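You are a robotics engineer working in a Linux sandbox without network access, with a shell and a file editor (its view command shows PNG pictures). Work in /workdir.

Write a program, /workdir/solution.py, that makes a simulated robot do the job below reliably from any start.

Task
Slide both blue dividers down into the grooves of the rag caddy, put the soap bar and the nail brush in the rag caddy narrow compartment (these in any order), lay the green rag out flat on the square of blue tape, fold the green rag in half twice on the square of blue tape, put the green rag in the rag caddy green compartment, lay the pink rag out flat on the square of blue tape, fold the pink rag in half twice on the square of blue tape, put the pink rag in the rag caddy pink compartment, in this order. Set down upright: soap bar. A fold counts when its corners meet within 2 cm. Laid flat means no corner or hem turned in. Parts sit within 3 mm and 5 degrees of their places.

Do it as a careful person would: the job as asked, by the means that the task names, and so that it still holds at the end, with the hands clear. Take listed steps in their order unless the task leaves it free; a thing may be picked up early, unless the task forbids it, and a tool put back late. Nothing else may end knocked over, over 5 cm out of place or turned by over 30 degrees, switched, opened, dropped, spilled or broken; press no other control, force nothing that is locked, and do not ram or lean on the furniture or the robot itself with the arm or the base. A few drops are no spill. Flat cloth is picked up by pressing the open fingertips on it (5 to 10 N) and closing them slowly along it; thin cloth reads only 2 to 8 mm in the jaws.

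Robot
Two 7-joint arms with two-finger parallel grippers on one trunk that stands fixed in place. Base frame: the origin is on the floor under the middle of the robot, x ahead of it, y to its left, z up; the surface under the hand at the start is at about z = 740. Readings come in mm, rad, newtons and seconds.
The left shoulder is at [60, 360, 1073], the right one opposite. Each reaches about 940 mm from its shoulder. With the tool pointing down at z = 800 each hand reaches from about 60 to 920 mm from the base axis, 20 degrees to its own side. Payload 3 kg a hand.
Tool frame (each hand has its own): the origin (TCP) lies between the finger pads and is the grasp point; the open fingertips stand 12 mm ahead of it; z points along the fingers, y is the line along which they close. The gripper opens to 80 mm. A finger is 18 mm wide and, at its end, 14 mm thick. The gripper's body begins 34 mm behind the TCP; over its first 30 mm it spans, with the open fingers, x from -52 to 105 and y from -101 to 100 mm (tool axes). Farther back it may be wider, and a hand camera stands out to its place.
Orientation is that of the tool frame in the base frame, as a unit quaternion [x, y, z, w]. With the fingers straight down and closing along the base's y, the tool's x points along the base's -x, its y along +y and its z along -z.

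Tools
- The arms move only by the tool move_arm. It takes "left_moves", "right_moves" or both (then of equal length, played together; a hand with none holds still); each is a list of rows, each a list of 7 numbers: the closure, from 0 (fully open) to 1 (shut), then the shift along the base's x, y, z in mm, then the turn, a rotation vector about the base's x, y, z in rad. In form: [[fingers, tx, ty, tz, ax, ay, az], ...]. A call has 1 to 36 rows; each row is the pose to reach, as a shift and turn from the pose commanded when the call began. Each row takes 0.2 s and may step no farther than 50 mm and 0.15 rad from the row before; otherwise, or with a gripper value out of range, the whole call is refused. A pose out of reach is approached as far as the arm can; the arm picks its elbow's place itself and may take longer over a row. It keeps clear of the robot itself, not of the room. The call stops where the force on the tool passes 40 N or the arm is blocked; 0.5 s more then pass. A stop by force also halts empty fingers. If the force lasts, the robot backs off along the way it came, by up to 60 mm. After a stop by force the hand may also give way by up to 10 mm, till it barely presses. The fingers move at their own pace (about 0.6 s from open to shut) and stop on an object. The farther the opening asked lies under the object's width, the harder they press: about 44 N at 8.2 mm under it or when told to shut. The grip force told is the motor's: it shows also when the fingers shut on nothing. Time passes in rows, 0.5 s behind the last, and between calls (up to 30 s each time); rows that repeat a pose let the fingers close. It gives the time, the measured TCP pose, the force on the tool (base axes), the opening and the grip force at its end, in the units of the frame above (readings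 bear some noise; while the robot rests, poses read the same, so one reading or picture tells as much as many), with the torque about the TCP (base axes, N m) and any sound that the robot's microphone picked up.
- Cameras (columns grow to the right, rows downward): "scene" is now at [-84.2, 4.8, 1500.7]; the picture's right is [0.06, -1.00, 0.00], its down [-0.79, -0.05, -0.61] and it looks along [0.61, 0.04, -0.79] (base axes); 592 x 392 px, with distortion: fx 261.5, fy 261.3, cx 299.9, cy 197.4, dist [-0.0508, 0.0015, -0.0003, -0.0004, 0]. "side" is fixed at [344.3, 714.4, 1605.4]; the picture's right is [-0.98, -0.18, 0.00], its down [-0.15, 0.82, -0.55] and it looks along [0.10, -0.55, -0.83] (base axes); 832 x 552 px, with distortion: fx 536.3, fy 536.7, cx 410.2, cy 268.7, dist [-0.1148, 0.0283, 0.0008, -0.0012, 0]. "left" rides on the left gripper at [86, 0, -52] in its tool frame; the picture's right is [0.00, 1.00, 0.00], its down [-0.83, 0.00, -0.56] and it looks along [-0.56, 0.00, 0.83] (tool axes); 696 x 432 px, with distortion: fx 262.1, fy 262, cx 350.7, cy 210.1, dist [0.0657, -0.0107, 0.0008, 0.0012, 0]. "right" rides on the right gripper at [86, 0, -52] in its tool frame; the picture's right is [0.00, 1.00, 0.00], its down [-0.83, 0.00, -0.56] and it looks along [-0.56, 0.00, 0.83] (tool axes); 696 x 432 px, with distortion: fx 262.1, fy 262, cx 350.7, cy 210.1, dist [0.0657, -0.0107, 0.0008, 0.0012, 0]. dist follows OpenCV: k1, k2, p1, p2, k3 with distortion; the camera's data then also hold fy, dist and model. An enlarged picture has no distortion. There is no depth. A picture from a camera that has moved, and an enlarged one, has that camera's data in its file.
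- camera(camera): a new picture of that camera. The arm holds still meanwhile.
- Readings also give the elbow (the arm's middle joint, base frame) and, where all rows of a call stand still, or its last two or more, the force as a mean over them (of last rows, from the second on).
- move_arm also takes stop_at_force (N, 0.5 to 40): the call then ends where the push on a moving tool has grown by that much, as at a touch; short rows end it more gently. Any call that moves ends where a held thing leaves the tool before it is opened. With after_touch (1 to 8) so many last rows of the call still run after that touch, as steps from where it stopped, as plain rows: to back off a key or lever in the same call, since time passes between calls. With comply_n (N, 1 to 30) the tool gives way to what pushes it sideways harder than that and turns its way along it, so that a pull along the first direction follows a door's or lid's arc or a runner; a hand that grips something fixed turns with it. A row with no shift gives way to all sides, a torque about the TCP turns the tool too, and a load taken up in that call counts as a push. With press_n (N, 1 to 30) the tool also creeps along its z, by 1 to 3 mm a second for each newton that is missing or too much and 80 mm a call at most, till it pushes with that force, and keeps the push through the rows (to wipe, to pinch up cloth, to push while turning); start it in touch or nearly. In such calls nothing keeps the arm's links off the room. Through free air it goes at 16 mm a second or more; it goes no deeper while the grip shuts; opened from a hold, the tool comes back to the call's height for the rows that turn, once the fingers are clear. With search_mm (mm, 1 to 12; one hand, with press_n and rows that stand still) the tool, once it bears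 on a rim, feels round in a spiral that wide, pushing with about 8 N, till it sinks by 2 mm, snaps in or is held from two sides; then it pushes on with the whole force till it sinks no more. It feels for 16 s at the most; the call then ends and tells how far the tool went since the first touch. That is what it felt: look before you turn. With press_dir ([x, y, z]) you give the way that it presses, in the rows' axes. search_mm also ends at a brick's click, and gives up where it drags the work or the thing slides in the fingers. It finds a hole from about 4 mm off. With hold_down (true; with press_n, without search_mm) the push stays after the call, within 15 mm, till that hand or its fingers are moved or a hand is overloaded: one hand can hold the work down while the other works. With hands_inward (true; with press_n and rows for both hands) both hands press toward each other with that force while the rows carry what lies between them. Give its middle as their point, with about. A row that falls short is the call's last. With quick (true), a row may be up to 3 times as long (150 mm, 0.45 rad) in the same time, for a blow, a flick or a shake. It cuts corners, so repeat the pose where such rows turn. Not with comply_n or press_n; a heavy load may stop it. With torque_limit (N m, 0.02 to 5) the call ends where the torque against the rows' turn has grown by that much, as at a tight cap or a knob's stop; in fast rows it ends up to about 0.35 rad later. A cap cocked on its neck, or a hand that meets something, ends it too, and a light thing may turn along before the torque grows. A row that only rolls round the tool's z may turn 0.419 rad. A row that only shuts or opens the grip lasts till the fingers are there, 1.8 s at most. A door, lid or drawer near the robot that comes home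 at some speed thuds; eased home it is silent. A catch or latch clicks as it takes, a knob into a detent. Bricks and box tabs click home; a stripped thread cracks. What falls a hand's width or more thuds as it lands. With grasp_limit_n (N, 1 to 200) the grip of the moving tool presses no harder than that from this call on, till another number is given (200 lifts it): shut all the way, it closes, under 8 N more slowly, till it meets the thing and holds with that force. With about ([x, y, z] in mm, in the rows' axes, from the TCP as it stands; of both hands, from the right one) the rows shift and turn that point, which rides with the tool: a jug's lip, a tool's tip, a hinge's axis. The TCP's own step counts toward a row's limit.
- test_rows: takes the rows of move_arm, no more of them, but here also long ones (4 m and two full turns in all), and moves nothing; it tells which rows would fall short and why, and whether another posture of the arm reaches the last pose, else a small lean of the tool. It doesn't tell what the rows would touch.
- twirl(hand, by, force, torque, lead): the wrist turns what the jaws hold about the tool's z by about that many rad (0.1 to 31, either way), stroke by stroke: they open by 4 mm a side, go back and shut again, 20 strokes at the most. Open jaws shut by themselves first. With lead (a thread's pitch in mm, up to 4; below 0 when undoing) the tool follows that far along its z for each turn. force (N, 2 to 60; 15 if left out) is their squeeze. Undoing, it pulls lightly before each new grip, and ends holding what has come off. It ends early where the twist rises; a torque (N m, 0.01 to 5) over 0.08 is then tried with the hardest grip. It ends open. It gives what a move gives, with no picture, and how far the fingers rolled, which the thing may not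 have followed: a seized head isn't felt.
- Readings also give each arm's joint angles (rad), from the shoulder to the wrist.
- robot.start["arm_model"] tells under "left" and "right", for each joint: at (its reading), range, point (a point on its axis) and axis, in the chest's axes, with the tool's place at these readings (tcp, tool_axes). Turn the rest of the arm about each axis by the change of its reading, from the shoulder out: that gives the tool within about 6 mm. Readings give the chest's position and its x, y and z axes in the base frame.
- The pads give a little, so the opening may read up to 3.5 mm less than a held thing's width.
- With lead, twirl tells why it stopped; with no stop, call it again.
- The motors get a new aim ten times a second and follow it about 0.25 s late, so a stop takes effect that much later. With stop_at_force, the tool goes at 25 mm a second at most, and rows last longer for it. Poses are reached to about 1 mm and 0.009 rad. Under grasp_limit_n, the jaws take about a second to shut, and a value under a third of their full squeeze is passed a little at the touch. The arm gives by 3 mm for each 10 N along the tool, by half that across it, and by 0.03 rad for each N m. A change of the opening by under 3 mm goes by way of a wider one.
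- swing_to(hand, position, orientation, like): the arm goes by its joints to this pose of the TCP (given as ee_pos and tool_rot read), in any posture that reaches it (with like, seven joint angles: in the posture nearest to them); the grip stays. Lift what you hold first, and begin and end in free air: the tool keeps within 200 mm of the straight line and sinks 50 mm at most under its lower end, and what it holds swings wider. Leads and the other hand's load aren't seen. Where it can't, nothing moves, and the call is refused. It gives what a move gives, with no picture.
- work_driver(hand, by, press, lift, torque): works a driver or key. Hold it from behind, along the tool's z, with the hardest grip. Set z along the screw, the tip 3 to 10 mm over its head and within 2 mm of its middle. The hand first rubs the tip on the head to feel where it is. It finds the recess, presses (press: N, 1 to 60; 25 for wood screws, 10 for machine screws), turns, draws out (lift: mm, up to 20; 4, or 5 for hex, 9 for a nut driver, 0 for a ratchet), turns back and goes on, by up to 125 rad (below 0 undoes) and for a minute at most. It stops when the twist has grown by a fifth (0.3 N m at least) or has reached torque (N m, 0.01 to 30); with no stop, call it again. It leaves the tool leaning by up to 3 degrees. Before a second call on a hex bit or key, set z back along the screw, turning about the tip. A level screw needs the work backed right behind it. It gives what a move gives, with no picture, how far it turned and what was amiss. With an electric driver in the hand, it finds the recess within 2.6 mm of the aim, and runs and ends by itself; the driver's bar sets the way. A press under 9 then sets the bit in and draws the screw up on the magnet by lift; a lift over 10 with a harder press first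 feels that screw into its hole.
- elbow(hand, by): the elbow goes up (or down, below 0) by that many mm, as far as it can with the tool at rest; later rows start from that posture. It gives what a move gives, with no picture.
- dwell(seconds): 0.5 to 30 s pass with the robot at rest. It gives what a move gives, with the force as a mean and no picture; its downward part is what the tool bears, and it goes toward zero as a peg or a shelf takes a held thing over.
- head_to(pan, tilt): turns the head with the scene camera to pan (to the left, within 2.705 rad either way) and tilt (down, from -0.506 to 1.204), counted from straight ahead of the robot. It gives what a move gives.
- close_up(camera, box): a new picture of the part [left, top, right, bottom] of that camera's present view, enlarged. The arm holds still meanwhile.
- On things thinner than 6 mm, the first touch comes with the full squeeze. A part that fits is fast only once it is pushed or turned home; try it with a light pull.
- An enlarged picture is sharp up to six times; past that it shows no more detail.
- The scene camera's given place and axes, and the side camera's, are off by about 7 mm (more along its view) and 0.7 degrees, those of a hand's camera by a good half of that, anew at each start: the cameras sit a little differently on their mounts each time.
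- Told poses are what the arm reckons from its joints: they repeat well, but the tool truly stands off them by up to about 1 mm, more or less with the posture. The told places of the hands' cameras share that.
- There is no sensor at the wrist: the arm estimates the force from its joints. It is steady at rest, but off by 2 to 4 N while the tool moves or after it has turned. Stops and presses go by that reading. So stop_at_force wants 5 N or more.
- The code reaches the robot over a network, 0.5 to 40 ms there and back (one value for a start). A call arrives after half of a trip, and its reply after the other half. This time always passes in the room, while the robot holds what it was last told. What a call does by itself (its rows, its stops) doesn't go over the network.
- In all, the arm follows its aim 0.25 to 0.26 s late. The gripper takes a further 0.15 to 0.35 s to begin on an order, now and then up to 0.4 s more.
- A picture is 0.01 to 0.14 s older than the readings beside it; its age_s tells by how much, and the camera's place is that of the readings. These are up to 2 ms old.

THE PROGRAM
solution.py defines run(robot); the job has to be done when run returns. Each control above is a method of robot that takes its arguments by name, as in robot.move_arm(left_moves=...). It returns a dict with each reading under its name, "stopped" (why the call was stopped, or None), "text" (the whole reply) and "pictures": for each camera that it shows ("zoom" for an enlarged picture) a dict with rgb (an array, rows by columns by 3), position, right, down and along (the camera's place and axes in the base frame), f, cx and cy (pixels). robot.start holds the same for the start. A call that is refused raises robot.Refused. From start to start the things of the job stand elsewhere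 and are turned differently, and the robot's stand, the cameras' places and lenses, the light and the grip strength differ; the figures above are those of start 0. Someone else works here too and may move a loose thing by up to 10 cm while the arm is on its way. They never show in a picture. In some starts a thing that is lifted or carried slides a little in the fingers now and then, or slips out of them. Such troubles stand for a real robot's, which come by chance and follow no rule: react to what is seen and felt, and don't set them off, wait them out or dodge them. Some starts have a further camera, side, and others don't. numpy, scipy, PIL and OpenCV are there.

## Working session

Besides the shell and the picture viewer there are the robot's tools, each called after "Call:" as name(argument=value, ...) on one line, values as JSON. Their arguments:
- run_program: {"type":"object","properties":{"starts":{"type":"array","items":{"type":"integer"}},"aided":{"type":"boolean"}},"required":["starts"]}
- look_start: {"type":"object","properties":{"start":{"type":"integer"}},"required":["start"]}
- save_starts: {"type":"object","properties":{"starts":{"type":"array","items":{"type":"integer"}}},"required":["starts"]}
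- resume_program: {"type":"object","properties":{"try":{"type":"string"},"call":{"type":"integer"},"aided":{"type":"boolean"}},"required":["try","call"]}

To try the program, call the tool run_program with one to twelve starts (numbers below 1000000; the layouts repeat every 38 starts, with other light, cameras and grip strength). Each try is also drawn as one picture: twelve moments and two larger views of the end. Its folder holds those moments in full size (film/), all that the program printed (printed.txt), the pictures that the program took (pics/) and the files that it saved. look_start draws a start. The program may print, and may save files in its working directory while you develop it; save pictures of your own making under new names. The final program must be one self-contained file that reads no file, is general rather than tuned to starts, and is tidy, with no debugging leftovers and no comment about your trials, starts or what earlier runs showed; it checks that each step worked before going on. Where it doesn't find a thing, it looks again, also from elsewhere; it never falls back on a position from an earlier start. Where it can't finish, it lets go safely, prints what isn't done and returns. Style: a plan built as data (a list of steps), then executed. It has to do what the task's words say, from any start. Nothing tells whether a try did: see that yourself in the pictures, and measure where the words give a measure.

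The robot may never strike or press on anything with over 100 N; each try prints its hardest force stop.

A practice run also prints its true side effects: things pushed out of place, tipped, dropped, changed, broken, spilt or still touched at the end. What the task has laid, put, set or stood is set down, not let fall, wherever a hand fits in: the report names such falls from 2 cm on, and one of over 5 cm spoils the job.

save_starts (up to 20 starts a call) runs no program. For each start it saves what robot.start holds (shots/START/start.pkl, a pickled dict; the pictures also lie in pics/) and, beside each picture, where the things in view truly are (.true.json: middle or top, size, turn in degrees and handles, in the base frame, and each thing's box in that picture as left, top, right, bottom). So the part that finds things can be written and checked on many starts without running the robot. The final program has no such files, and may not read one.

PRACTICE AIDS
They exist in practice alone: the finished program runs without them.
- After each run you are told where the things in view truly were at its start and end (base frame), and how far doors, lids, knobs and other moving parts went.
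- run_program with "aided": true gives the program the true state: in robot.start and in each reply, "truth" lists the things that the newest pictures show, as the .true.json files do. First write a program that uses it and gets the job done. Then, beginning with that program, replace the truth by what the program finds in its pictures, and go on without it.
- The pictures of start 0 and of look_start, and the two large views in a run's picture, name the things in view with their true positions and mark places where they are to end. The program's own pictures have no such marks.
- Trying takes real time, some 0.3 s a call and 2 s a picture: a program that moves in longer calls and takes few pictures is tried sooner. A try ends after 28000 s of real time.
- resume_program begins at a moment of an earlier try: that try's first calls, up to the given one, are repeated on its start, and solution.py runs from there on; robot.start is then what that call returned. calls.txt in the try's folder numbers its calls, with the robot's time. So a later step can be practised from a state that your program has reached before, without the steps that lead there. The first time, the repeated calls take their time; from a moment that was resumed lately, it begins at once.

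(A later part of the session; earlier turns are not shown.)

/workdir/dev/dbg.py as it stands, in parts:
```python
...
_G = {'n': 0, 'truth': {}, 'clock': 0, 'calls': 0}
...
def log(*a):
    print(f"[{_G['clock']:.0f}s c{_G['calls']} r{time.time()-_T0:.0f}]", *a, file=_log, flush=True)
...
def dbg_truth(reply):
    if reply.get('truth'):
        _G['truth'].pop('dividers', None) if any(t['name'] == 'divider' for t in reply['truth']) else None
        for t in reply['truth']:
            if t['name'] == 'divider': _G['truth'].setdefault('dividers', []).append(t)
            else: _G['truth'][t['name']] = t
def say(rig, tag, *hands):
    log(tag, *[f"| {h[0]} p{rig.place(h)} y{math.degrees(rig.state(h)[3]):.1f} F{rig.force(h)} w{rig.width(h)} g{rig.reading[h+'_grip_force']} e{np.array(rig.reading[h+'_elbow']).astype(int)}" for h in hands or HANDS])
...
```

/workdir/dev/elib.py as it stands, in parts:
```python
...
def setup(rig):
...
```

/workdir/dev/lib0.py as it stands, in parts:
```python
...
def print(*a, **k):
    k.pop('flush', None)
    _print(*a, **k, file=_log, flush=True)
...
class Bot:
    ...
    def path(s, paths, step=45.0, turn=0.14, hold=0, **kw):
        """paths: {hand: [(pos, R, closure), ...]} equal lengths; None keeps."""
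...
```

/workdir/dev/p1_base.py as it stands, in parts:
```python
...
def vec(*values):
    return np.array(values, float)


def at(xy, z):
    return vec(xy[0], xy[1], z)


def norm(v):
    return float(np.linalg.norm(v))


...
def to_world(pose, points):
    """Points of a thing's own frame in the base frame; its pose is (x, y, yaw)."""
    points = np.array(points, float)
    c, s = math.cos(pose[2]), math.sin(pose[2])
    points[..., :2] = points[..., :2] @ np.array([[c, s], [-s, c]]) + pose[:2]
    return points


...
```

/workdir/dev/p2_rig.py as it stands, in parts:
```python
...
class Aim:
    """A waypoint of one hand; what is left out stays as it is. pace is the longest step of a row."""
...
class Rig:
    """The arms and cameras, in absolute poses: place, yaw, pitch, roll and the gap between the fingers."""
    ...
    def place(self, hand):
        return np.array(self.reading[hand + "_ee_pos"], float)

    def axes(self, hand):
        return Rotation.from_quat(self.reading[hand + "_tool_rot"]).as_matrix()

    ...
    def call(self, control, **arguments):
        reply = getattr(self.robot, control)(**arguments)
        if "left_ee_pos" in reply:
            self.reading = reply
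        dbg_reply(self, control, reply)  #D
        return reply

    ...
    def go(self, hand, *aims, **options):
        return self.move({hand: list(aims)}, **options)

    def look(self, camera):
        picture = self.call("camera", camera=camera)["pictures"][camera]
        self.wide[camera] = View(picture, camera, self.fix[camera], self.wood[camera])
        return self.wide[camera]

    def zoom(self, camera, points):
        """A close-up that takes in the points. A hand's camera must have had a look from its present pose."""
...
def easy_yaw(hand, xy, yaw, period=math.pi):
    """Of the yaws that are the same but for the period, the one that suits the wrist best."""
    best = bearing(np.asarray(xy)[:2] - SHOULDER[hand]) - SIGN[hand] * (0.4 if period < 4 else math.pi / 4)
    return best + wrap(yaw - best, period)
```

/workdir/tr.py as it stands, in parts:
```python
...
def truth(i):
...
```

```bash
cd /workdir/dev; cat p3_fit.py p4_cal.py dbg.py elib.py e5.py build.py off.py mont.py; cat ../tr.py
```

```text
# ---------------------------------------------------------------- fitting known shapes to pictures

TAPE_OUTER, TAPE_INNER = 175.0, 157.0


def find_edges(view, points, outward, span, accept):
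    """Looks across an edge at each point for the step between two colours that accept approves of.

    outward is the direction across the edge. Returns the rows that were found, their pixels and normals."""
    pixels = view.project(points)
    across = view.project(points + outward) - pixels
    along = view.project(points + np.cross(outward, [0, 0, 1.0])) - pixels
    normal = np.stack([along[:, 1], -along[:, 0]], -1) / np.linalg.norm(along, axis=1, keepdims=True)
    scale = np.sum(normal * across, axis=1, keepdims=True)
    normal *= np.sign(scale)
    side = 3.0
    reach = np.maximum(np.abs(scale) * span, 1.0)
    offsets = np.arange(-np.ceil(reach.max() + side), np.ceil(reach.max() + side) + 0.1, 0.5)
    track = pixels[:, None] + offsets[None, :, None] * normal[:, None]
    tangent = np.stack([-normal[:, 1], normal[:, 0]], -1)[:, None]
    profile = sum(view.sample(track + k * tangent) for k in (-1.5, -0.5, 0.5, 1.5)) / 4
    slope = np.linalg.norm(ndimage.gaussian_filter1d(np.sqrt(profile + 4), 1.6, axis=1, order=1), axis=2)
    shift = int(2 * side)
    tint = view.tint(profile)
    good = accept(np.roll(tint, shift, axis=1), np.roll(tint, -shift, axis=1))
    good &= (np.abs(offsets) <= reach) & view.inside(track, 4)
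    good &= (slope >= np.roll(slope, 1, axis=1)) & (slope > np.roll(slope, -1, axis=1))
    best = np.argmax(slope * good, axis=1)
    rows = np.nonzero(good.any(axis=1) & ((points - view.place) @ view.axes[2] > 30))[0]
    before, peak, after = (slope[rows, best[rows] + k] for k in (-1, 0, 1))
    offset = offsets[best[rows]] + 0.25 * (before - after) / np.minimum(before - 2 * peak + after, -1e-6)
    return rows, pixels[rows] + offset[:, None] * normal[rows], normal[rows]


def is_wood(tint):
    return (tint[..., 0] > -0.15) & (tint[..., 0] < 0.4) & (tint[..., 1] < 0.17) & (tint[..., 1] > -0.45)


def step_from(colour):
    return lambda inner, outer: has_colour(inner, colour) & is_wood(outer)


def outline_marks(half_x, half_y, z, centre=(0.0, 0.0), trim=8.0, spacing=5.0, facing=1.0):
    """Points along a level rectangle's sides, with the outward direction at each."""
    corners = rectangle(half_x, half_y, centre)
    points, normals = [], []
    for a, b in zip(corners, np.roll(corners, -1, axis=0)):
        for s in np.arange(trim, norm(b - a) - trim + 0.1, spacing):
            points.append(at(a + s * unit(b - a), z))
            normals.append(at(-facing * left_of(unit(b - a)), 0))
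    return np.array(points), np.array(normals)


TAPE_MARKS = [(*outline_marks(TAPE_OUTER, TAPE_OUTER, 0.2, trim=28, spacing=7), step_from("blue")),
              (*outline_marks(TAPE_INNER, TAPE_INNER, 0.2, trim=10, spacing=7, facing=-1), step_from("blue"))]


def sight(view, marks, pose, table, span):
    """Where the view shows the marks of a thing that stands at about the pose."""
    found = []
    for points, normals, accept in marks:
        rows, pixels, across = find_edges(view, to_world(pose, points) + vec(0, 0, table),
                                          to_world(vec(0, 0, pose[2]), normals), span, accept)
        found.append((points[rows], pixels, across))
    return [np.concatenate(part) for part in zip(*found)]


def misses(view, sighting, pose, table):
    points, pixels, across = sighting
    return np.sum((view.project(to_world(pose, points) + vec(0, 0, table)) - pixels) * across, axis=1)


def match_pose(top, layers, yaws):
    """The pose at which templates fit best. layers holds (map, function of own-frame points giving weights)."""
    half = int(260 / top.step)
    offsets = np.arange(-half, half + 1) * top.step
    grid = np.stack(np.meshgrid(offsets, offsets, indexing="ij"), -1)
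    best = (-np.inf, None)
    for yaw in yaws:
        own = to_own(vec(0, 0, yaw), grid)
        score, full = 0.0, 0.0
        for layer, template in layers:
            weights = template(own).astype(np.float32)
            score = score + cv2.filter2D(layer.astype(np.float32), -1, weights, borderType=cv2.BORDER_CONSTANT)
            full += weights.clip(0).sum()
        cell = np.unravel_index(np.argmax(score), score.shape)
        if score[cell] / full > best[0]:
            best = (float(score[cell] / full), np.r_[top.world(cell), yaw])
    return best


def in_box(own, half_x, half_y, centre=(0.0, 0.0)):
    return (np.abs(own[..., 0] - centre[0]) <= half_x) & (np.abs(own[..., 1] - centre[1]) <= half_y)


def spot_square(view, table):
    top = TopView(view, (100, -600), (1000, 600), table, 4.0)
    ring = lambda own: in_box(own, TAPE_OUTER, TAPE_OUTER) & ~in_box(own, TAPE_INNER, TAPE_INNER)
    blue = (top.tint[..., 0] < -0.18) & (top.tint[..., 1] > 0.38) & top.seen
    score, pose = match_pose(top, [(blue, ring)], np.radians(np.arange(-44, 46, 2)))
    return pose if score > 0.25 else None


def calibrate(rig, views, square):
    """Finds the square's pose together with how each camera truly sits on its mount."""
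    cameras = sorted({view.camera for view in views})
    spread = np.concatenate([np.repeat([0.012, 7.0] if c == "scene" else [0.007, 4.0], 3) for c in cameras])
    guess = np.r_[square, np.concatenate([rig.fix[c] for c in cameras])]

    def apply(x):
        for view in views:
            view.correct(x[3:].reshape(-1, 6)[cameras.index(view.camera)])

    for span in (14.0, 4.0):
        apply(guess)
        sightings = [sight(view, TAPE_MARKS, guess[:3], rig.table, span) for view in views]

        def residuals(x):
            apply(x)
            parts = [misses(v, s, x[:3], rig.table) for v, s in zip(views, sightings)]
            return np.concatenate(parts + [x[3:] / spread])

        fit = optimize.least_squares(residuals, guess, loss="soft_l1", f_scale=0.7, x_scale=np.r_[1, 1, 0.005, spread / 4])
        guess = fit.x
    log('calib', guess[:2], round(math.degrees(guess[2]), 2), 'n', [len(s[0]) for s in sightings], 'med', np.median(np.abs(fit.fun)).round(3), *[(c, np.degrees(f[:3]).round(2).tolist(), f[3:].round(1).tolist()) for c, f in zip(cameras, guess[3:].reshape(-1, 6))])  #D
    for camera, fix in zip(cameras, guess[3:].reshape(-1, 6)):
        rig.fix[camera] = fix
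    return guess[:3]


import time, pickle
_log = open('log.txt', 'w')
_T0 = time.time()
_G = {'n': 0, 'truth': {}, 'clock': 0, 'calls': 0}
np.set_printoptions(precision=1, suppress=True, linewidth=200)
def log(*a):
    print(f"[{_G['clock']:.0f}s c{_G['calls']} r{time.time()-_T0:.0f}]", *a, file=_log, flush=True)
def dbg_reply(rig, control, reply):
    _G['calls'] += 1
    _G['clock'] = reply.get('clock', _G['clock'])
    if reply.get('stopped'): log('   STOP', control, reply['stopped'][:150])
    extra = [l for l in reply['text'].split('\n') if control == 'move_arm' and not l.startswith(('clock', 'left_', 'right_', 'chest', 'head', 'left joints', 'right joints', 'stopped', 'hardest', 'stops so'))]
    if extra: log('   TEXT', ' | '.join(extra)[:300])
    dbg_truth(reply)
def dbg_truth(reply):
    if reply.get('truth'):
        _G['truth'].pop('dividers', None) if any(t['name'] == 'divider' for t in reply['truth']) else None
        for t in reply['truth']:
            if t['name'] == 'divider': _G['truth'].setdefault('dividers', []).append(t)
            else: _G['truth'][t['name']] = t
def say(rig, tag, *hands):
    log(tag, *[f"| {h[0]} p{rig.place(h)} y{math.degrees(rig.state(h)[3]):.1f} F{rig.force(h)} w{rig.width(h)} g{rig.reading[h+'_grip_force']} e{np.array(rig.reading[h+'_elbow']).astype(int)}" for h in hands or HANDS])
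def true_rag(colour):
    t = _G['truth'].get(colour + ' rag')
    if not t: return None
    c = np.array(t['own_corners'])
    log('      TRUE', colour, c.astype(int).tolist(), 'sides', np.round(np.linalg.norm(c - np.roll(c, -1, 0), axis=1)).astype(int).tolist(), 'open', t['lies_open'], 'top', t['top_z'])
    return c
def dbg_top(top, tag, lines=(), dots=(), colour=None):
    im = np.ascontiguousarray(np.clip(top.rgb * top.seen[..., None], 0, 255).astype(np.uint8)[::-1, ::-1, ::-1])
    def px(P):
        c = top.cells(np.array(P)); return np.rint(np.stack([top.seen.shape[1] - 1 - c[..., 1], top.seen.shape[0] - 1 - c[..., 0]], -1)).astype(np.int32)
    for l in lines: cv2.polylines(im, [px(l)], True, (255, 255, 255), 1)
    for d in dots: cv2.circle(im, tuple(px(d).tolist()), 4, (0, 0, 255), -1)
    t = _G['truth'].get(str(colour) + ' rag')
    for i, c in enumerate(t['own_corners'] if t else []):
        cv2.circle(im, tuple(px(c).tolist()), 3, (0, 0, 0), 1); cv2.putText(im, str(i), tuple((px(c) + 4).tolist()), 0, 0.45, (0, 0, 0))
    _G['n'] += 1
    cv2.putText(im, f"{_G['n']} {tag}", (4, im.shape[0] - 6), 0, 0.6, (0, 255, 255), 2)
    cv2.imwrite(f"d{_G['n']:02d}_{tag.split()[0]}.jpg", im)


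RAG = 260.0
def park_aim(rig, hand):
    return Aim((560, SIGN[hand] * 300, rig.table + 390), yaw=0, pitch=0, roll=0)

def setup(rig):
    T = spot_square(rig.wide['scene'], rig.table)
    views = []
    for dx, dy, dz, yaw in ((-110, 150, 300, -0.3), (0, 170, 260, -1.57), (130, 170, 220, -2.6)):
        rig.move({h: [Aim((max(T[0] + dx, 340), T[1] + SIGN[h] * dy, rig.table + dz), yaw=SIGN[h] * yaw, gap=80)] for h in HANDS}, rest=1)
        views += [rig.look(h) for h in HANDS]
    rig.move({h: [park_aim(rig, h)] for h in HANDS})
    rig.look('scene')
    scene = rig.zoom('scene', to_world(T, np.c_[rectangle(200, 200), np.full(4, rig.table)]))
    T = calibrate(rig, views + [scene], T)
    return T

class Outline:
    def __init__(self, top, mask):
        self.top, self.mask = top, mask
        contour = max(cv2.findContours(mask.astype(np.uint8), cv2.RETR_EXTERNAL, cv2.CHAIN_APPROX_NONE)[0], key=len)
        pts = top.world(ndimage.gaussian_filter1d(contour[:, 0, ::-1].astype(float), 1.0, axis=0, mode='wrap'))
        if cv2.contourArea(pts.astype(np.float32), True) < 0: pts = pts[::-1]
        closed = np.r_[pts, pts[:1]]
        s = np.r_[0, np.cumsum(np.linalg.norm(np.diff(closed, axis=0), axis=1))]
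        t = np.arange(0, s[-1], 2.0)
        self.points = np.stack([np.interp(t, s, closed[:, k]) for k in (0, 1)], -1)
        self.body = top.grid[mask]
        self.area = mask.sum() * top.step ** 2
        self.centre = self.body.mean(axis=0)
    def inward(self, p, radius=40):
        near = self.body[np.linalg.norm(self.body - p, axis=1) < radius]
        return unit(near.mean(axis=0) - p)
    def walk(self, i, mm):
        return self.points[(i + int(round(mm / 2))) % len(self.points)]

def see_rag(rig, T, colour, low=(-240, -500), high=(330, 260)):
    low, high = T[:2] + low, T[:2] + high
    view = rig.zoom('scene', np.c_[rectangle(*(high - low) / 2, (high + low) / 2), np.full(4, rig.table)])
    top = TopView(view, low, high, rig.table + 2, 1.25)
    mask = top.mask(colour)
    C = _G['truth']['rag caddy']
    mask &= ~top.filled(to_world(vec(*C['centre'][:2], math.radians(C['yaw'])), rectangle(100, 210)))
    mask = ndimage.binary_opening(mask, iterations=1)
    lab, n = ndimage.label(mask)
    mask = ndimage.binary_fill_holes(lab == 1 + np.argmax(np.bincount(lab.ravel())[1:]))
    true_rag(colour)
    return Outline(top, mask)

def pinch(rig, grips, gap=32, z=0.5):
    h0 = rig.table + TIP
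    rig.move({h: [Aim(at(p, max(h0 + 90, min(rig.place(h)[2], h0 + 150))), yaw=y, pitch=0, gap=gap), Aim(at(p, h0 + 15))] for h, (p, y) in grips.items()})
    rig.move({h: [Aim(at(p, h0 + z), yaw=y, pace=8)] for h, (p, y) in grips.items()})
    say(rig, 'down', *grips)
    rig.move({h: [Aim(gap=0)] for h in grips})
    say(rig, 'pinched', *grips)

def release(rig, hands, gap=32):
    rig.move({h: [Aim(gap=gap)] for h in hands})
    rig.move({h: [Aim((None, None, rig.table + 70), pace=30), park_aim(rig, h)] for h in hands})

def other(h): return 'left' if h == 'right' else 'right'
HANG_Z = 1275.0
def hang_xy(holder): return vec(520, SIGN[holder] * 45)
def facing(h): return -SIGN[h] * math.pi / 2

def scan(rig, holder, colour, z, n, step):
    free = other(holder); H = hang_xy(holder)
    y0 = facing(holder) - SIGN[holder] * 0.0 - step * (n - 1) / 2
    rig.move({holder: [Aim(), Aim(at(H, HANG_Z), yaw=y0, pitch=0)], free: [Aim((520, SIGN[free] * 230, 1120), yaw=facing(free), gap=80), Aim((H[0], H[1] + SIGN[free] * 250, z), pitch=-1.2)]}, rest=3)
    say(rig, 'scan')
    out = []
    for k in range(n):
        if k: rig.go(holder, Aim(yaw=y0 + k * step, rows=4), rest=1)
        v = rig.look(free)
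        out.append(dict(rgb=v.rgb.astype(np.uint8), view=dict(position=v.place, right=v.axes[0], down=v.axes[1], along=v.axes[2], f=v.focal[0], fy=v.focal[1], cx=v.centre[0], cy=v.centre[1], dist=v.dist), wood=v.wood, state=rig.state(holder), colour=colour, truth=_G['truth'][colour + ' rag']))
    _G['n'] += 1
    pickle.dump(out, open(f'scan{_G["n"]}.pkl', 'wb'))
    return true_rag(colour)

def take(rig, holder, colour, k, inset, lift):
    free = other(holder); H = hang_xy(holder)
    c = np.array(_G['truth'][colour + ' rag']['own_corners'])[k]
    want = SIGN[free] * math.pi / 2
    y = rig.state(holder)[3] + want - bearing(c[:2] - H)
    y = easy_yaw(holder, H, y, 2 * math.pi)
    rig.go(holder, Aim(yaw=y), rest=4)
    rig.look(free); c = true_rag(colour)[k]
    p = c + vec(0, -SIGN[free] * inset, lift)
    rig.go(free, Aim(p + vec(0, SIGN[free] * 90, 0), pitch=-1.57), Aim(p, pace=25))
    rig.look(free)
    rig.go(free, Aim(gap=0)); say(rig, 'took')
    rig.look(free); true_rag(colour)
    return p

def run(robot):
    dbg_truth(robot.start)
    rig = Rig(robot)
    T = setup(rig)
    colour = 'green' if abs(T[0] - 490) < 20 else 'pink'
    o = see_rag(rig, T, colour)
    ok = np.array([reach_of('right', p) > 320 and p[1] > T[1] - 380 for p in o.points])
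    tip = o.points[np.argmax(np.linalg.norm(o.points - o.centre, axis=1) * ok)]
    d = o.inward(tip); g = tip + 17 * d
    pinch(rig, {'right': (g, easy_yaw('right', g, bearing(d)))}, gap=40, z=2)
    rig.go('right', Aim(at((g + hang_xy('right')) / 2, 1100)))
    c = scan(rig, 'right', colour, 1010, 6, 0.5)
    k = int(np.argmin(c[:, 2]))
    take(rig, 'right', colour, k, 0, 16)
    rig.go('right', Aim((520, -150, 1230), gap=0), Aim((520, -170, 1230), gap=80, rows=3), Aim((520, -280, 1200), yaw=1.57))
    rig.go('left', Aim((520, 45, 1150)))
    c = scan(rig, 'left', colour, 1010, 10, 0.5)
    H = hang_xy('left')
    k2 = max([(k + 1) % 4, (k + 3) % 4], key=lambda j: norm(c[j, :2] - (H + c[(k + 2) % 4, :2]) / 2))
    p = take(rig, 'left', colour, k2, 12, 10)
    span = norm(p - rig.place('left')); log('span', span)
    z = 1100
    rig.move({'left': [Aim((600, T[1] + span / 2 - 25, 1200), yaw=-1.57), Aim((620, T[1] + span / 2, z))], 'right': [Aim((600, T[1] - span / 2 + 45, 1080), pitch=-0.8), Aim((620, T[1] - span / 2, z), pitch=0)]}, rest=3)
    say(rig, 'spread')
    rig.zoom('scene', np.array([[620, T[1] - 200, 1130], [620, T[1] + 200, 820]])); true_rag(colour)
    x0, x1 = T[0] + 215, T[0] - 112
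    rig.move({h: [Aim((x0, None, 740 + 275)), Aim(rows=2), Aim((x0 - 110, None, 740 + 215), pace=40), Aim((x1 + 10, None, 740 + 22), pace=40), Aim((x1, None, 740 + 14), pace=10)] for h in HANDS})
    say(rig, 'laid')
    for h in HANDS: rig.look(h)
    release(rig, HANDS)
    say(rig, 'parked')
    o = see_rag(rig, T, colour)
    dbg_top(o.top, f'laid {o.area / RAG ** 2:.2f}', [o.points], [], colour)
import sys,re
final='--final' in sys.argv
files=[a for a in sys.argv[1:] if not a.startswith('--')]
s=''.join(open('/workdir/dev/'+f).read() for f in files)
if final: s=''.join(l for l in s.splitlines(True) if not l.rstrip().endswith('#D'))
open('/workdir/solution.py','w').write(s)
compile(s,'solution.py','exec')
print(len(s.splitlines()),'lines')
import sys,json,glob,pickle,os,time
sys.path.insert(0,'/workdir'); sys.path.insert(0,'/workdir/dev')
import numpy as np,cv2
from tr import truth
from mont import mont
def loadpic(f):
    p=json.load(open(f[:-4]+'.json')); p['rgb']=cv2.imread(f)[...,::-1].copy(); return p
def start(i): return pickle.load(open(f'/workdir/shots/{i}/start.pkl','rb'))
def topimg(top): return np.ascontiguousarray(np.clip(top.rgb*top.seen[...,None],0,255).astype(np.uint8)[::-1,::-1,::-1])
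def toppx(top,P):
    c=top.cells(P); return np.stack([top.seen.shape[1]-1-c[...,1],top.seen.shape[0]-1-c[...,0]],-1)
import sys,cv2,numpy as np
def mont(files,cols=2,w=696,out='/tmp/m.png',label=True):
    ims=[]
    for f in files:
        im=cv2.imread(f) if isinstance(f,str) else f
        h=int(round(im.shape[0]*w/im.shape[1]))
        im=cv2.resize(im,(w,h),interpolation=cv2.INTER_AREA if im.shape[1]>w else cv2.INTER_CUBIC)
        if label and isinstance(f,str):
            p=f.split('/'); t=(p[-3][:3]+p[-3][9:] if len(p)>2 and p[-2] in('pics','film') else '')+' '+p[-1][:-4]
            cv2.putText(im,t,(4,14),0,0.5,(0,0,0),3);cv2.putText(im,t,(4,14),0,0.5,(0,255,255),1)
        ims.append(im)
    rows=[]
    for i in range(0,len(ims),cols):
        r=ims[i:i+cols]; H=max(x.shape[0] for x in r)
        r=[np.pad(x,((0,H-x.shape[0]),(0,0),(0,0))) for x in r]+[np.zeros((H,w,3),np.uint8)]*(cols-len(r))
        rows.append(np.hstack(r))
    cv2.imwrite(out,np.vstack(rows))
if __name__=='__main__':
    mont(sys.argv[3:],int(sys.argv[1]),int(sys.argv[2]))
import json,glob,pickle,numpy as np
def truth(i):
    out={}
    for f in glob.glob(f'/workdir/shots/{i}/pics/*.true.json'):
        for t in json.load(open(f))['things']:
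            k=t['name']
            if k=='divider':
                out.setdefault('dividers',{})[tuple(t['centre'])]=t
            else: out[k]=t
    out['dividers']=list(out['dividers'].values())
    return out
if __name__=='__main__':
    names=set()
    for i in range(20):
        t=truth(i); d=pickle.load(open(f'shots/{i}/start.pkl','rb'))
        names|=set(t)
        f=lambda k:(t[k].get('centre') or t[k].get('top'),t[k]['yaw']) if k in t else None
        print(i,'caddy',f('rag caddy'),t['rag caddy']['size'],'board',f('divider board'),'tape',f('square of blue tape'),t['square of blue tape']['size'],'G',t['green rag']['centre'],'P',t['pink rag']['centre'], list(d['pictures']))
        print('    ',d['left_ee_pos'],d['right_ee_pos'],d['chest position'],d['pictures']['scene']['position'],d['pictures']['scene']['f'],d['pictures']['left']['f'],d['pictures']['left']['rgb'].shape, t['soap bar']['size'],t['nail brush']['size'],t['dividers'][0]['size'])
    print(names)
```

View /workdir/start0/pics/000_scene.png

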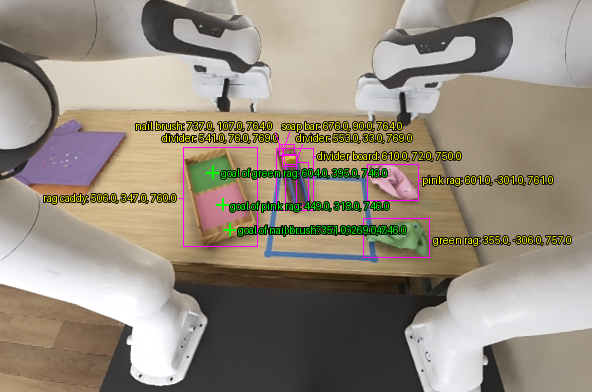

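```bash
cd /workdir; python3 -c "
from tr import truth
import json
t=truth(0)
for k,v in t.items(): print(k, json.dumps(v))
"; python3 - <<'E'
import sys; sys.path.insert(0,'/workdir')
from tr import truth
for i in range(20):
    t=truth(i)
    f=lambda k:([round(x) for x in (t[k].get('centre') or t[k].get('top'))[:2]],round(t[k]['yaw'])) if k in t else None
    print(i,'C',f('rag caddy'),'B',f('divider board'),'T',f('square of blue tape'),'G',[round(x) for x in t['green rag']['centre'][:2]],'P',[round(x) for x in t['pink rag']['centre'][:2]])
E
```

```text
rag caddy {"name": "rag caddy", "centre": [506.0, 347.0, 760.0], "size": [180.0, 400.0, 40.0], "yaw": 117.0, "tilt": 0, "foot_top_z": [740.0, 780.0], "box": [339, -19, 558, 218]}
dividers [{"name": "divider", "centre": [553.0, 33.0, 769.0], "size": [173.0, 6.0, 46.0], "yaw": 16.0, "tilt": 0, "foot_top_z": [746.0, 792.0], "box": [142, 20, 245, 171]}, {"name": "divider", "centre": [541.0, 76.0, 769.0], "size": [173.0, 6.0, 46.0], "yaw": 16.0, "tilt": 0, "foot_top_z": [746.0, 792.0], "box": [180, 8, 272, 164]}]
soap bar {"name": "soap bar", "centre": [676.0, 90.0, 764.0], "size": [52.0, 26.0, 36.0], "yaw": 106.0, "tilt": 0, "foot_top_z": [746.0, 782.0], "box": [246, 171, 287, 201]}
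rag caddy narrow compartment {"name": "rag caddy narrow compartment", "top": [351.0, 269.0, 746.0], "size": [164.0, 38.0], "yaw": 117.0}
nail brush {"name": "nail brush", "centre": [737.0, 107.0, 764.0], "size": [64.0, 26.0, 36.0], "yaw": 106.0, "tilt": 0, "foot_top_z": [746.0, 782.0], "box": [261, 203, 302, 232]}
green rag {"name": "green rag", "centre": [355.0, -306.0, 757.0], "corners": [[285.0, -381.0, 741.0], [397.0, -377.0, 753.0], [380.0, -184.0, 741.0], [332.0, -191.0, 747.0]], "top_z": 782.0, "own_corners": [[285.0, -381.0, 741.0], [346.0, -305.0, 741.0], [380.0, -184.0, 741.0], [313.0, -342.0, 742.0]], "lies_open": 0.26}
square of blue tape {"name": "square of blue tape", "top": [440.0, -40.0, 740.0], "size": [350.0, 350.0], "yaw": -90.0}
rag caddy green compartment {"name": "rag caddy green compartment", "top": [604.0, 395.0, 746.0], "size": [164.0, 164.0], "yaw": 117.0}
pink rag {"name": "pink rag", "centre": [601.0, -301.0, 761.0], "corners": [[507.0, -347.0, 751.0], [548.0, -400.0, 756.0], [674.0, -273.0, 744.0], [644.0, -225.0, 751.0]], "top_z": 801.0, "own_corners": [[634.0, -337.0, 746.0], [663.0, -238.0, 766.0], [635.0, -250.0, 762.0], [533.0, -394.0, 741.0]], "lies_open": 0.29, "box": [-22, 99, 52, 180]}
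rag caddy pink compartment {"name": "rag caddy pink compartment", "top": [449.0, 318.0, 746.0], "size": [164.0, 164.0], "yaw": 117.0}
divider board {"name": "divider board", "centre": [610.0, 72.0, 750.0], "size": [320.0, 80.0, 20.0], "yaw": 16.0, "tilt": 0, "foot_top_z": [740.0, 760.0], "box": [149, -6, 312, 221]}
0 C ([506, 347], 117) B ([610, 72], 16) T ([440, -40], -90) G [355, -306] P [601, -301]
1 C ([593, 296], -100) B ([747, 12], -19) T ([490, -40], -90) G [420, -421] P [674, -333]
2 C ([420, 228], 179) B ([695, -163], 40) T ([440, -140], -90) G [353, -435] P [575, -434]
3 C ([581, 298], -88) B ([475, 50], 4) T ([440, -90], -90) G [343, -391] P [554, -365]
4 C ([596, 117], 175) B None T ([540, -90], -90) G [478, -372] P [676, -397]
5 C ([487, 253], -7) B ([736, -121], -7) T ([440, -90], -90) G [363, -427] P [531, -476]
6 C ([485, 325], -81) B ([753, -84], 7) T ([440, -90], -90) G [362, -323] P [557, -342]
7 C ([426, 270], 16) B ([784, 26], -137) T ([440, -90], -90) G [342, -401] P [551, -442]
8 C ([353, 32], -165) B ([688, -86], -84) T ([390, -90], -90) G [272, -387] P [471, -445]
9 C ([537, 158], -92) B ([616, -128], -117) T ([490, -140], -90) G [408, -467] P [588, -491]
10 C ([466, 194], -6) B None T ([390, -40], -90) G [302, -333] P [529, -393]
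11 C ([587, 206], 129) B ([777, -153], 34) T ([440, -90], -90) G [377, -422] P [549, -456]
12 C ([577, 291], -73) B ([774, -30], 63) T ([490, -40], -90) G [403, -366] P [617, -429]
13 C ([612, 223], 75) B None T ([440, -90], -90) G [351, -393] P [541, -398]
14 C ([627, 323], 68) B ([687, -27], 44) T ([540, -40], -90) G [446, -351] P [639, -396]
15 C ([595, 381], -157) B ([523, 49], -6) T ([490, -40], -90) G [412, -363] P [646, -340]
16 C ([470, 263], -31) B ([820, 101], 44) T ([490, -40], -90) G [400, -414] P [652, -344]
17 C ([618, 219], 175) B ([659, -138], -13) T ([490, -40], -90) G [375, -333] P [591, -348]
18 C ([564, 298], -17) B ([732, -12], 4) T ([540, -90], -90) G [494, -357] P [664, -430]
19 C ([538, 204], 160) B ([769, 143], 96) T ([490, -40], -90) G [391, -340] P [631, -290]
```

```bash
cd /workdir; ls runs/002_start0 runs/002_start0/pics | head -80; cat dev/e1.py | head -60; cat dev/ik.py
```

```text
runs/002_start0:
calls.txt
film
film.png
pics
printed.txt
solution.py

runs/002_start0/pics:
000_left.json
000_left.png
000_right.json
000_right.png
000_scene.json
000_scene.png
000_side.json
000_side.png
002_left.json
002_left.png
003_zoom.json
003_zoom.png
005_left.json
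005_left.png
008_left.json
008_left.png
012_right.json
012_right.png
017_right.json
017_right.png
019_scene.json
019_scene.png
020_right.json
020_right.png
023_side.json
023_side.png
def run(robot):
    b = Bot(robot)
    print(type(robot.start['truth']), robot.start['truth'])
    G = things(robot.start, 'green rag')[0]
    C = things(robot.start, 'rag caddy')[0]
    B = things(robot.start, 'divider board')[0]
    r = b.go('left', V(*C['centre'][:2], 900) + V(0,0,0), down(math.radians(C['yaw'] - 90))); b.say('over caddy')
    print(r['text']); print(r.keys(), list(r['pictures']))
    r = b.cam('left'); b.say('cam'); print(r['text']); print(r.keys())
    r = b.zoom('left', [174, 108, 522, 324]); b.say('zoom'); print(r['text']); print({k: (v.shape if k == 'rgb' else v) for k, v in r['pictures']['zoom'].items()})
    b.go('left', V(*C['centre'][:2], 850), down(math.radians(C['yaw'] - 180))); b.say('x')
    b.cam('left')
    b.go('left', V(*B['centre'][:2], 860), down(math.radians(B['yaw'] - 90))); b.say('x')
    b.cam('left')
    b.go('left', V(450, 400, 1000), down(0)); b.say('x')
    c = V(*G['centre'])
    b.go('right', c + V(0, 0, 150), down(0)); b.say('over rag')
    b.cam('right')
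    b.go('right', V(c[0], c[1], 790)); b.say('low')
    r = b.go('right', V(c[0], c[1], 745), stop_at_force=6); b.say('touch'); print(r['text'])
    b.path({'right': [(None, None, 1.0, 45, 6)]}, hold=3); b.say('shut')
    b.cam('right')
    b.go('right', V(c[0], c[1], 1120)); b.say('lift')
    r = b.cam('scene'); print(things(r, 'green rag'))
    b.cam('right')
    b.call('dwell', seconds=5); b.say('dwell')
    r = b.cam('side'); print(things(r, 'green rag'))
import pickle,numpy as np,math
from scipy.spatial.transform import Rotation as Rot
from scipy.optimize import least_squares
d=pickle.load(open('/workdir/shots/0/start.pkl','rb'))
M=d['arm_model']; CH=np.array(d['chest position'])
def rod(a,t):
    K=np.array([[0,-a[2],a[1]],[a[2],0,-a[0]],[-a[1],a[0],0]]); return np.eye(3)+math.sin(t)*K+(1-math.cos(t))*K@K
def fk(h,q,full=False):
    m=M[h]; R=np.eye(3); t=np.zeros(3); P=[];A=[]
    for i in range(7):
        a=np.array(m['axis'][i]); a/=np.linalg.norm(a); p=np.array(m['point'][i])
        P.append(R@p+t+CH); A.append(R@a)
        Ri=rod(a,q[i]-m['at'][i]); t=R@(p-Ri@p)+t; R=R@Ri
    out=(R@np.array(m['tcp'])+t+CH, R@np.array(m['tool_axes']).T)
    return out+(np.array(P),np.array(A)) if full else out
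def ik(h,p,R,q0=None,n=80):
    lo,hi=np.array(M[h]['range']).T
    q=np.array(M[h]['at'] if q0 is None else q0,float)
    for it in range(n):
        pp,RR,P,A=fk(h,q,True)
        e=np.r_[(p-pp)/300,Rot.from_matrix(R@RR.T).as_rotvec()]
        if np.abs(e).max()<1e-3: break
        J=np.vstack([np.cross(A,pp-P).T/300,A.T])
        for _ in range(3):
            dq=J.T@np.linalg.solve(J@J.T+1e-3*np.eye(6),e)
            bad=((q<=lo+1e-6)&(dq<0))|((q>=hi-1e-6)&(dq>0))
            if not bad.any(): break
            J[:,bad]=0
        q=np.clip(q+dq*min(1,0.3/np.abs(dq).max()),lo,hi)
    return q,np.linalg.norm(p-pp),np.linalg.norm(e[3:])
if __name__=='__main__':
    D=np.diag([-1.,1,-1])
    for z in (752,800,900,1050,1150,1250):
        ok=[]
        for r in range(140,900,10):
            p=np.array([60+r*0.94,-360+r*0.342,z]); q,e,a=ik('right',p,D)
            if e<1 and a<0.01: ok.append(r)
        print(z,min(ok),max(ok))
    for r in (200,220,240,260,280,300):
        q,e,a=ik('right',np.array([60+r*0.94,-360+r*0.342,752]),D); print(r,q.round(2),round(e,1),round(a,3))
    for tilt in (0,10,20,30,45):
        R=Rot.from_rotvec([0,-math.radians(tilt),0]).as_matrix()@D
        ok=[r for r in range(700,1000,5) if ik('right',np.array([60+r,-360,780]),R)[1]<1]
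        print('tilt',tilt,max(ok))
```

```bash
cd /workdir; python3 dev/mont.py 2 900 runs/002_start0/pics/002_left.png runs/002_start0/pics/003_zoom.png runs/002_start0/pics/005_left.png runs/002_start0/pics/008_left.png
```

```text
(no output)
```

View /tmp/m.png

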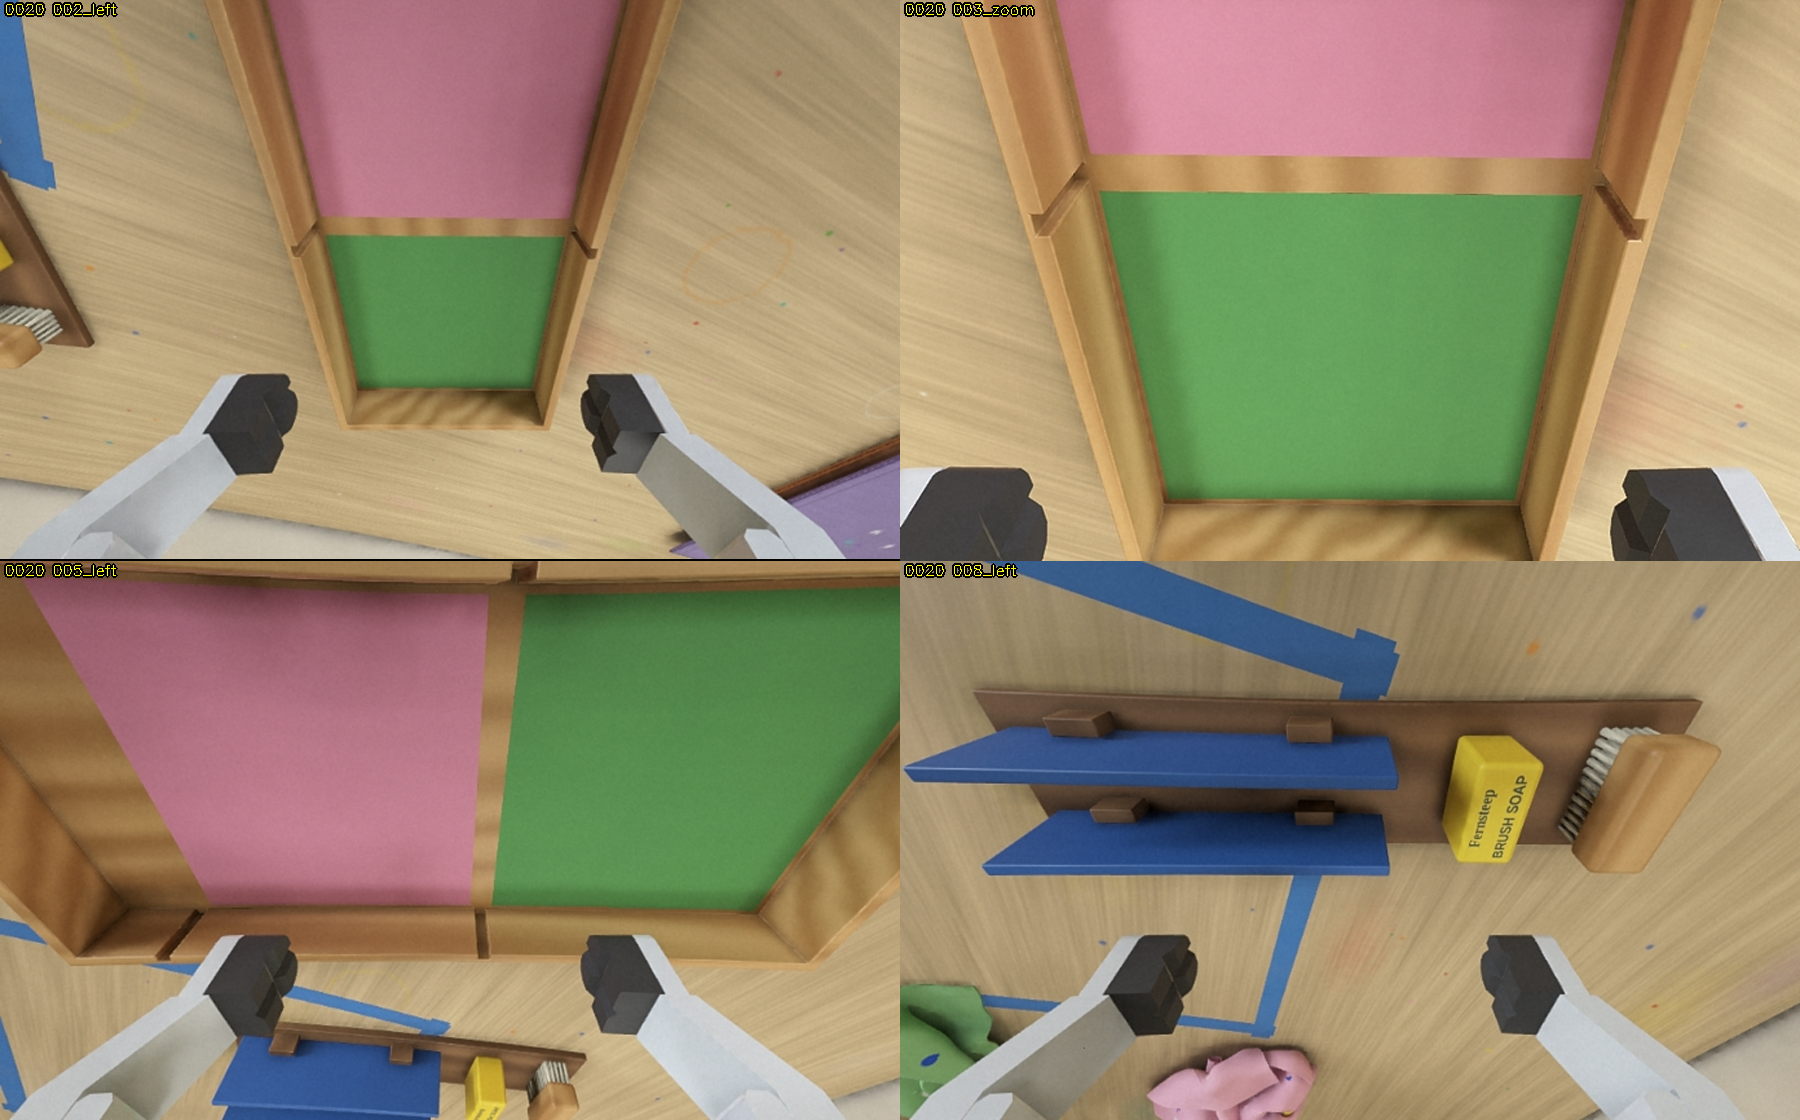

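```bash
cd /workdir; python3 - <<'E'
import sys; sys.path.insert(0,'/workdir')
from tr import truth
import numpy as np, math
L=np.array([60,360]);R=np.array([60,-360])
for i in range(20):
    t=truth(i)
    f=lambda c:(int(np.linalg.norm(np.array(c[:2])-L)),int(np.linalg.norm(np.array(c[:2])-R)))
    s=f"{i:2d} "
    for d in t['dividers']: s+=f"div{f(d['centre'])} "
    for k in ('soap bar','nail brush','divider board','rag caddy narrow compartment','rag caddy pink compartment','rag caddy green compartment'):
        if k in t: s+=f"{k.split()[-2][:5]}{f(t[k].get('centre') or t[k]['top'])} "
    C=t['rag caddy']; a=math.radians(C['yaw']); ey=np.array([-math.sin(a),math.cos(a)])
    s+=str([round(float((np.array(t[k]['top'][:2])-C['centre'][:2])@ey),1) for k in ('rag caddy green compartment','rag caddy pink compartment','rag caddy narrow compartment') if k in t])
    if 'divider board' in t and 'soap bar' in t and 'nail brush' in t:
        B=t['divider board']; a=math.radians(B['yaw']); M=np.array([[math.cos(a),math.sin(a)],[-math.sin(a),math.cos(a)]])
        s+=str([ (M@(np.array(x['centre'][:2])-B['centre'][:2])).round().astype(int).tolist()+[int(x['yaw']-B['yaw'])] for x in t['dividers']+[t['soap bar'],t['nail brush']]])
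    print(s)
E
cat runs/006_start13/printed.txt | tail -30; ls runs/006_start13
```

```text
 0 div(591, 630) div(558, 649) soap(672, 762) nail(722, 822) divid(620, 699) narro(304, 693) pink(391, 781) green(545, 930) [-109.1, 64.0, 173.5][[-66, -22, 0], [-65, 23, 0], [68, -1, 90], [132, -1, 90]]
 1 div(710, 722) div(703, 756) soap(838, 829) nail(901, 875) divid(770, 781) narro(710, 940) pink(601, 878) green(428, 799) [-108.8, 65.1, 174.0][[-64, -22, 0], [-65, 22, 0], [69, -1, 90], [133, -1, 90]]
 2 div(835, 615) div(791, 596) soap(837, 728) nail(855, 788) divid(822, 664) narro(470, 546) pink(409, 634) green(362, 785) [-109.0, 65.0, 174.0][[-64, -22, 0], [-65, 22, 0], [68, 0, 90], [133, 1, 90]]
 3 div(486, 519) div(454, 550) soap(570, 635) nail(623, 688) divid(518, 583) narro(697, 960) pink(589, 882) green(417, 773) [-109.0, 65.0, 174.1][[-66, -22, 0], [-66, 22, 0], [67, -1, 90], [131, 0, 90]]
 4 div(972, 847) div(947, 803) soap(854, 817) nail(806, 821) narro(666, 603) pink(612, 671) green(562, 800) [-109.5, 64.3, 173.6]
 5 div(784, 649) div(761, 670) soap(890, 778) nail(948, 836) divid(829, 717) narro(453, 904) pink(437, 804) green(465, 652) [-108.9, 64.5, 173.4][[-65, -22, 0], [-65, 22, 0], [69, -1, 90], [132, -1, 90]]
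 6 div(788, 677) div(758, 689) soap(876, 811) nail(928, 874) divid(823, 745) narro(596, 927) pink(489, 849) green(321, 739) [-109.3, 64.8, 173.0][[-65, -21, 0], [-66, 22, 0], [67, 0, 90], [132, 0, 90]]
 7 div(805, 878) div(844, 889) soap(773, 754) nail(757, 694) divid(797, 820) narro(327, 858) pink(349, 774) green(441, 657) [-109.2, 64.6, 173.8][[-65, -21, 0], [-65, 22, 0], [68, 0, 90], [132, 0, 90]]
 8 div(711, 688) div(747, 728) soap(816, 667) nail(862, 656) divid(770, 685) narro(599, 403) pink(498, 451) green(346, 563) [-108.7, 65.0, 173.4][[-66, -21, 0], [-65, 23, 0], [67, 0, 90], [132, -1, 90]]
 9 div(704, 640) div(748, 666) soap(758, 552) nail(781, 508) divid(739, 602) narro(682, 826) pink(578, 747) green(417, 639) [-109.1, 64.0, 173.1][[-65, -22, 0], [-65, 22, 0], [68, 0, 90], [132, -1, 90]]
10 div(906, 744) div(867, 705) soap(837, 792) nail(821, 831) narro(426, 841) pink(425, 743) green(480, 594) [-109.7, 64.4, 173.1]
11 div(882, 691) div(840, 677) soap(907, 810) nail(935, 872) divid(881, 746) narro(472, 601) pink(515, 709) green(617, 880) [-108.1, 64.7, 174.1][[-66, -22, 0], [-65, 22, 0], [68, 0, 90], [132, 0, 90]]
12 div(839, 751) div(796, 722) soap(814, 840) nail(820, 893) divid(813, 786) narro(683, 978) pink(581, 885) green(425, 744) [-108.8, 64.8, 173.4][[-65, -22, 0], [-65, 22, 0], [68, 0, 90], [131, 0, 90]]
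13 div(886, 816) div(926, 856) soap(971, 793) nail(1007, 781) narro(395, 735) pink(503, 774) green(677, 860) [-108.4, 65.3, 173.7]
14 div(745, 655) div(701, 641) soap(756, 775) nail(778, 837) divid(736, 709) narro(406, 851) pink(507, 869) green(672, 926) [-109.0, 64.6, 173.6][[-65, -22, 0], [-65, 22, 0], [69, 0, 90], [132, 2, 90]]
15 div(512, 558) div(490, 593) soap(618, 666) nail(676, 713) divid(557, 617) narro(618, 838) pink(561, 882) green(506, 974) [-108.9, 64.1, 172.9][[-65, -22, 0], [-65, 22, 0], [68, 0, 90], [132, 1, 90]]
16 div(795, 830) div(755, 820) soap(836, 955) nail(871, 1018) divid(802, 888) narro(501, 919) pink(444, 810) green(401, 637) [-108.6, 65.0, 173.6][[-65, -22, 0], [-65, 22, 0], [68, 0, 90], [132, 0, 90]]
17 div(732, 571) div(710, 598) soap(839, 696) nail(897, 752) divid(778, 638) narro(626, 677) pink(589, 754) green(569, 892) [-108.5, 65.3, 173.7][[-66, -22, 0], [-66, 22, 0], [68, 0, 90], [131, 1, 90]]
18 div(728, 688) div(702, 707) soap(826, 819) nail(881, 880) divid(768, 756) narro(565, 993) pink(523, 889) green(499, 727) [-109.1, 63.9, 173.0][[-65, -23, 0], [-65, 22, 0], [68, 0, 90], [132, 1, 90]]
19 div(789, 859) div(750, 819) soap(716, 903) nail(699, 939) divid(741, 869) narro(525, 579) pink(504, 679) green(518, 842) [-108.8, 63.9, 172.8][[-66, -22, 0], [-66, 22, 0], [67, 1, -270], [132, 1, -270]]
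calls.txt
d03_laid.jpg
film
film.png
log.txt
pics
printed.txt
scan1.pkl
scan2.pkl
solution.py
```

```bash
cd /workdir/dev; cat > e6.py <<'E'


def tpose(name):
    t = _G['truth'][name]
    return vec(*(t.get('centre') or t['top'])[:2], math.radians(t['yaw']))

def keep(views, tag):
    out = []
    for v in views:
        out.append(dict(rgb=v.rgb.astype(np.uint8), camera=v.camera, view=dict(position=v.place, right=v.axes[0], down=v.axes[1], along=v.axes[2], f=v.focal[0], fy=v.focal[1], cx=v.centre[0], cy=v.centre[1], dist=v.dist), wood=v.wood, truth=dict(_G['truth'])))
    pickle.dump(out, open(tag + '.pkl', 'wb'))

def run(robot):
    dbg_truth(robot.start)
    rig = Rig(robot)
    T = setup(rig)
    C = tpose('rag caddy'); B = tpose('divider board')
    h = 'left'
    views = []
    for own, z, dyaw in (((0, 23), 860, 0), ((0, 23), 860, math.pi), ((0, 150), 860, 0), ((0, -100), 860, 0), ((0, -20), 960, math.pi / 2)):
        own = vec(*own) * (1, 1 if own[1] != 23 else -1)
        p = to_world(C, own)
        yaw = easy_yaw(h, p, C[2]) + dyaw
        yaw = easy_yaw(h, p, yaw, 2 * math.pi)
        rig.go(h, Aim(at(p, z), yaw=yaw, gap=80), rest=1)
        say(rig, 'view', h)
        views.append(rig.look(h))
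        if z < 900 and own[1] != -100:
            for sx in (-1, 1):
                views.append(rig.zoom(h, to_world(C, np.array([[sx * 86 + a, own[1] + b, c] for a in (-12, 12) for b in (-12, 12) for c in (746, 780)]))))
    keep(views, 'caddy')
    views = []
    for own, z, dyaw in (((-65, 0), 880, 0), ((-65, 0), 880, math.pi / 2), ((100, 0), 880, 0), ((100, 0), 880, math.pi / 2)):
        p = to_world(B, vec(*own))
        yaw = easy_yaw(h, p, B[2] + dyaw)
        rig.go(h, Aim(at(p, z), yaw=yaw, gap=80), rest=1)
        views.append(rig.look(h))
        views.append(rig.zoom(h, to_world(B, np.array([[own[0] + a, b, c] for a in (-70, 70) for b in (-45, 45) for c in (746, 780)]))))
    keep(views, 'board')
    # divider by truth
    D = _G['truth']['dividers'][0]
    for k, D in enumerate(list(_G['truth']['dividers'])):
        p = vec(*D['centre'][:2]); yaw = easy_yaw(h, p, math.radians(D['yaw']))
        rig.go(h, Aim(at(p, 860), yaw=yaw, gap=26), Aim(at(p, 800)), Aim(at(p, 779), pace=15))
        rig.look(h)
        rig.go(h, Aim(gap=0)); say(rig, 'grip', h)
        rig.go(h, Aim(at(p, 800), pace=12), Aim(at(p, 870))); say(rig, 'lift', h)
        v1 = rig.look(h)
        q = to_world(C, vec(0, (-23, 150.5)[k])); yaw = easy_yaw(h, q, C[2])
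        rig.go(h, Aim(at(q, 870), yaw=yaw), Aim(at(q, 821), pace=25), rest=2); say(rig, 'over', h)
        keep([v1, rig.look(h)], f'held{k}')
        r = rig.call('move_arm', left_moves=[[1, 0, 0, -10, 0, 0, 0], [1, 0, 0, -25, 0, 0, 0], [1, 0, 0, -42, 0, 0, 0]], stop_at_force=8); say(rig, 'down', h)
        rig.look(h)
        if rig.place(h)[2] > 785:
            r = rig.call('move_arm', left_moves=[[1, 0, 0, 0, 0, 0, 0]] * 3, press_n=12, search_mm=5); say(rig, 'search', h); log(r['text'])
            rig.look(h)
        rig.go(h, Aim(gap=26)); rig.go(h, Aim((None, None, 880)))
        rig.look(h)
        log(_G['truth']['dividers'], _G['truth']['rag caddy'])
    # board by a pair of posts
    p = to_world(B, vec(-15, 22)); yaw = easy_yaw(h, p, B[2])
    rig.go(h, Aim(at(p, 860), yaw=yaw, gap=40), Aim(at(p, 790)))
    v1 = rig.look(h)
    rig.go(h, Aim(at(p, 761), pace=10), stop_at_force=10)
    rig.go(h, Aim(gap=0)); say(rig, 'post', h)
    keep([v1, rig.look(h)], 'post')
    rig.go(h, Aim(at(p + (60, 0), None) if False else (p[0] + 70, p[1], None), pace=15), stop_at_force=20); say(rig, 'dragged', h)
    rig.go(h, Aim(gap=40)); rig.go(h, Aim((None, None, 880))); rig.look(h)
    log(_G['truth']['divider board'])
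    # caddy by its wall
    p = to_world(C, vec(86, 40)); yaw = easy_yaw(h, p, C[2] + math.pi / 2)
    rig.go(h, Aim(at(p, 880), yaw=yaw, gap=36), Aim(at(p, 800)), Aim(at(p, 768), pace=15))
    rig.go(h, Aim(gap=0)); say(rig, 'wall', h)
    rig.go(h, Aim((p[0] + 40, p[1] + 60, None), pace=15), stop_at_force=20); say(rig, 'dragged', h)
    rig.go(h, Aim(yaw=yaw + 0.4, rows=6), stop_at_force=20); say(rig, 'turned', h)
    rig.go(h, Aim(gap=36)); rig.go(h, Aim((None, None, 880))); rig.look(h)
    log(_G['truth']['rag caddy'])
E
python3 build.py p1_base.py p2_rig.py p3_fit.py p4_cal.py dbg.py elib.py e6.py
```

```text
636 lines
```

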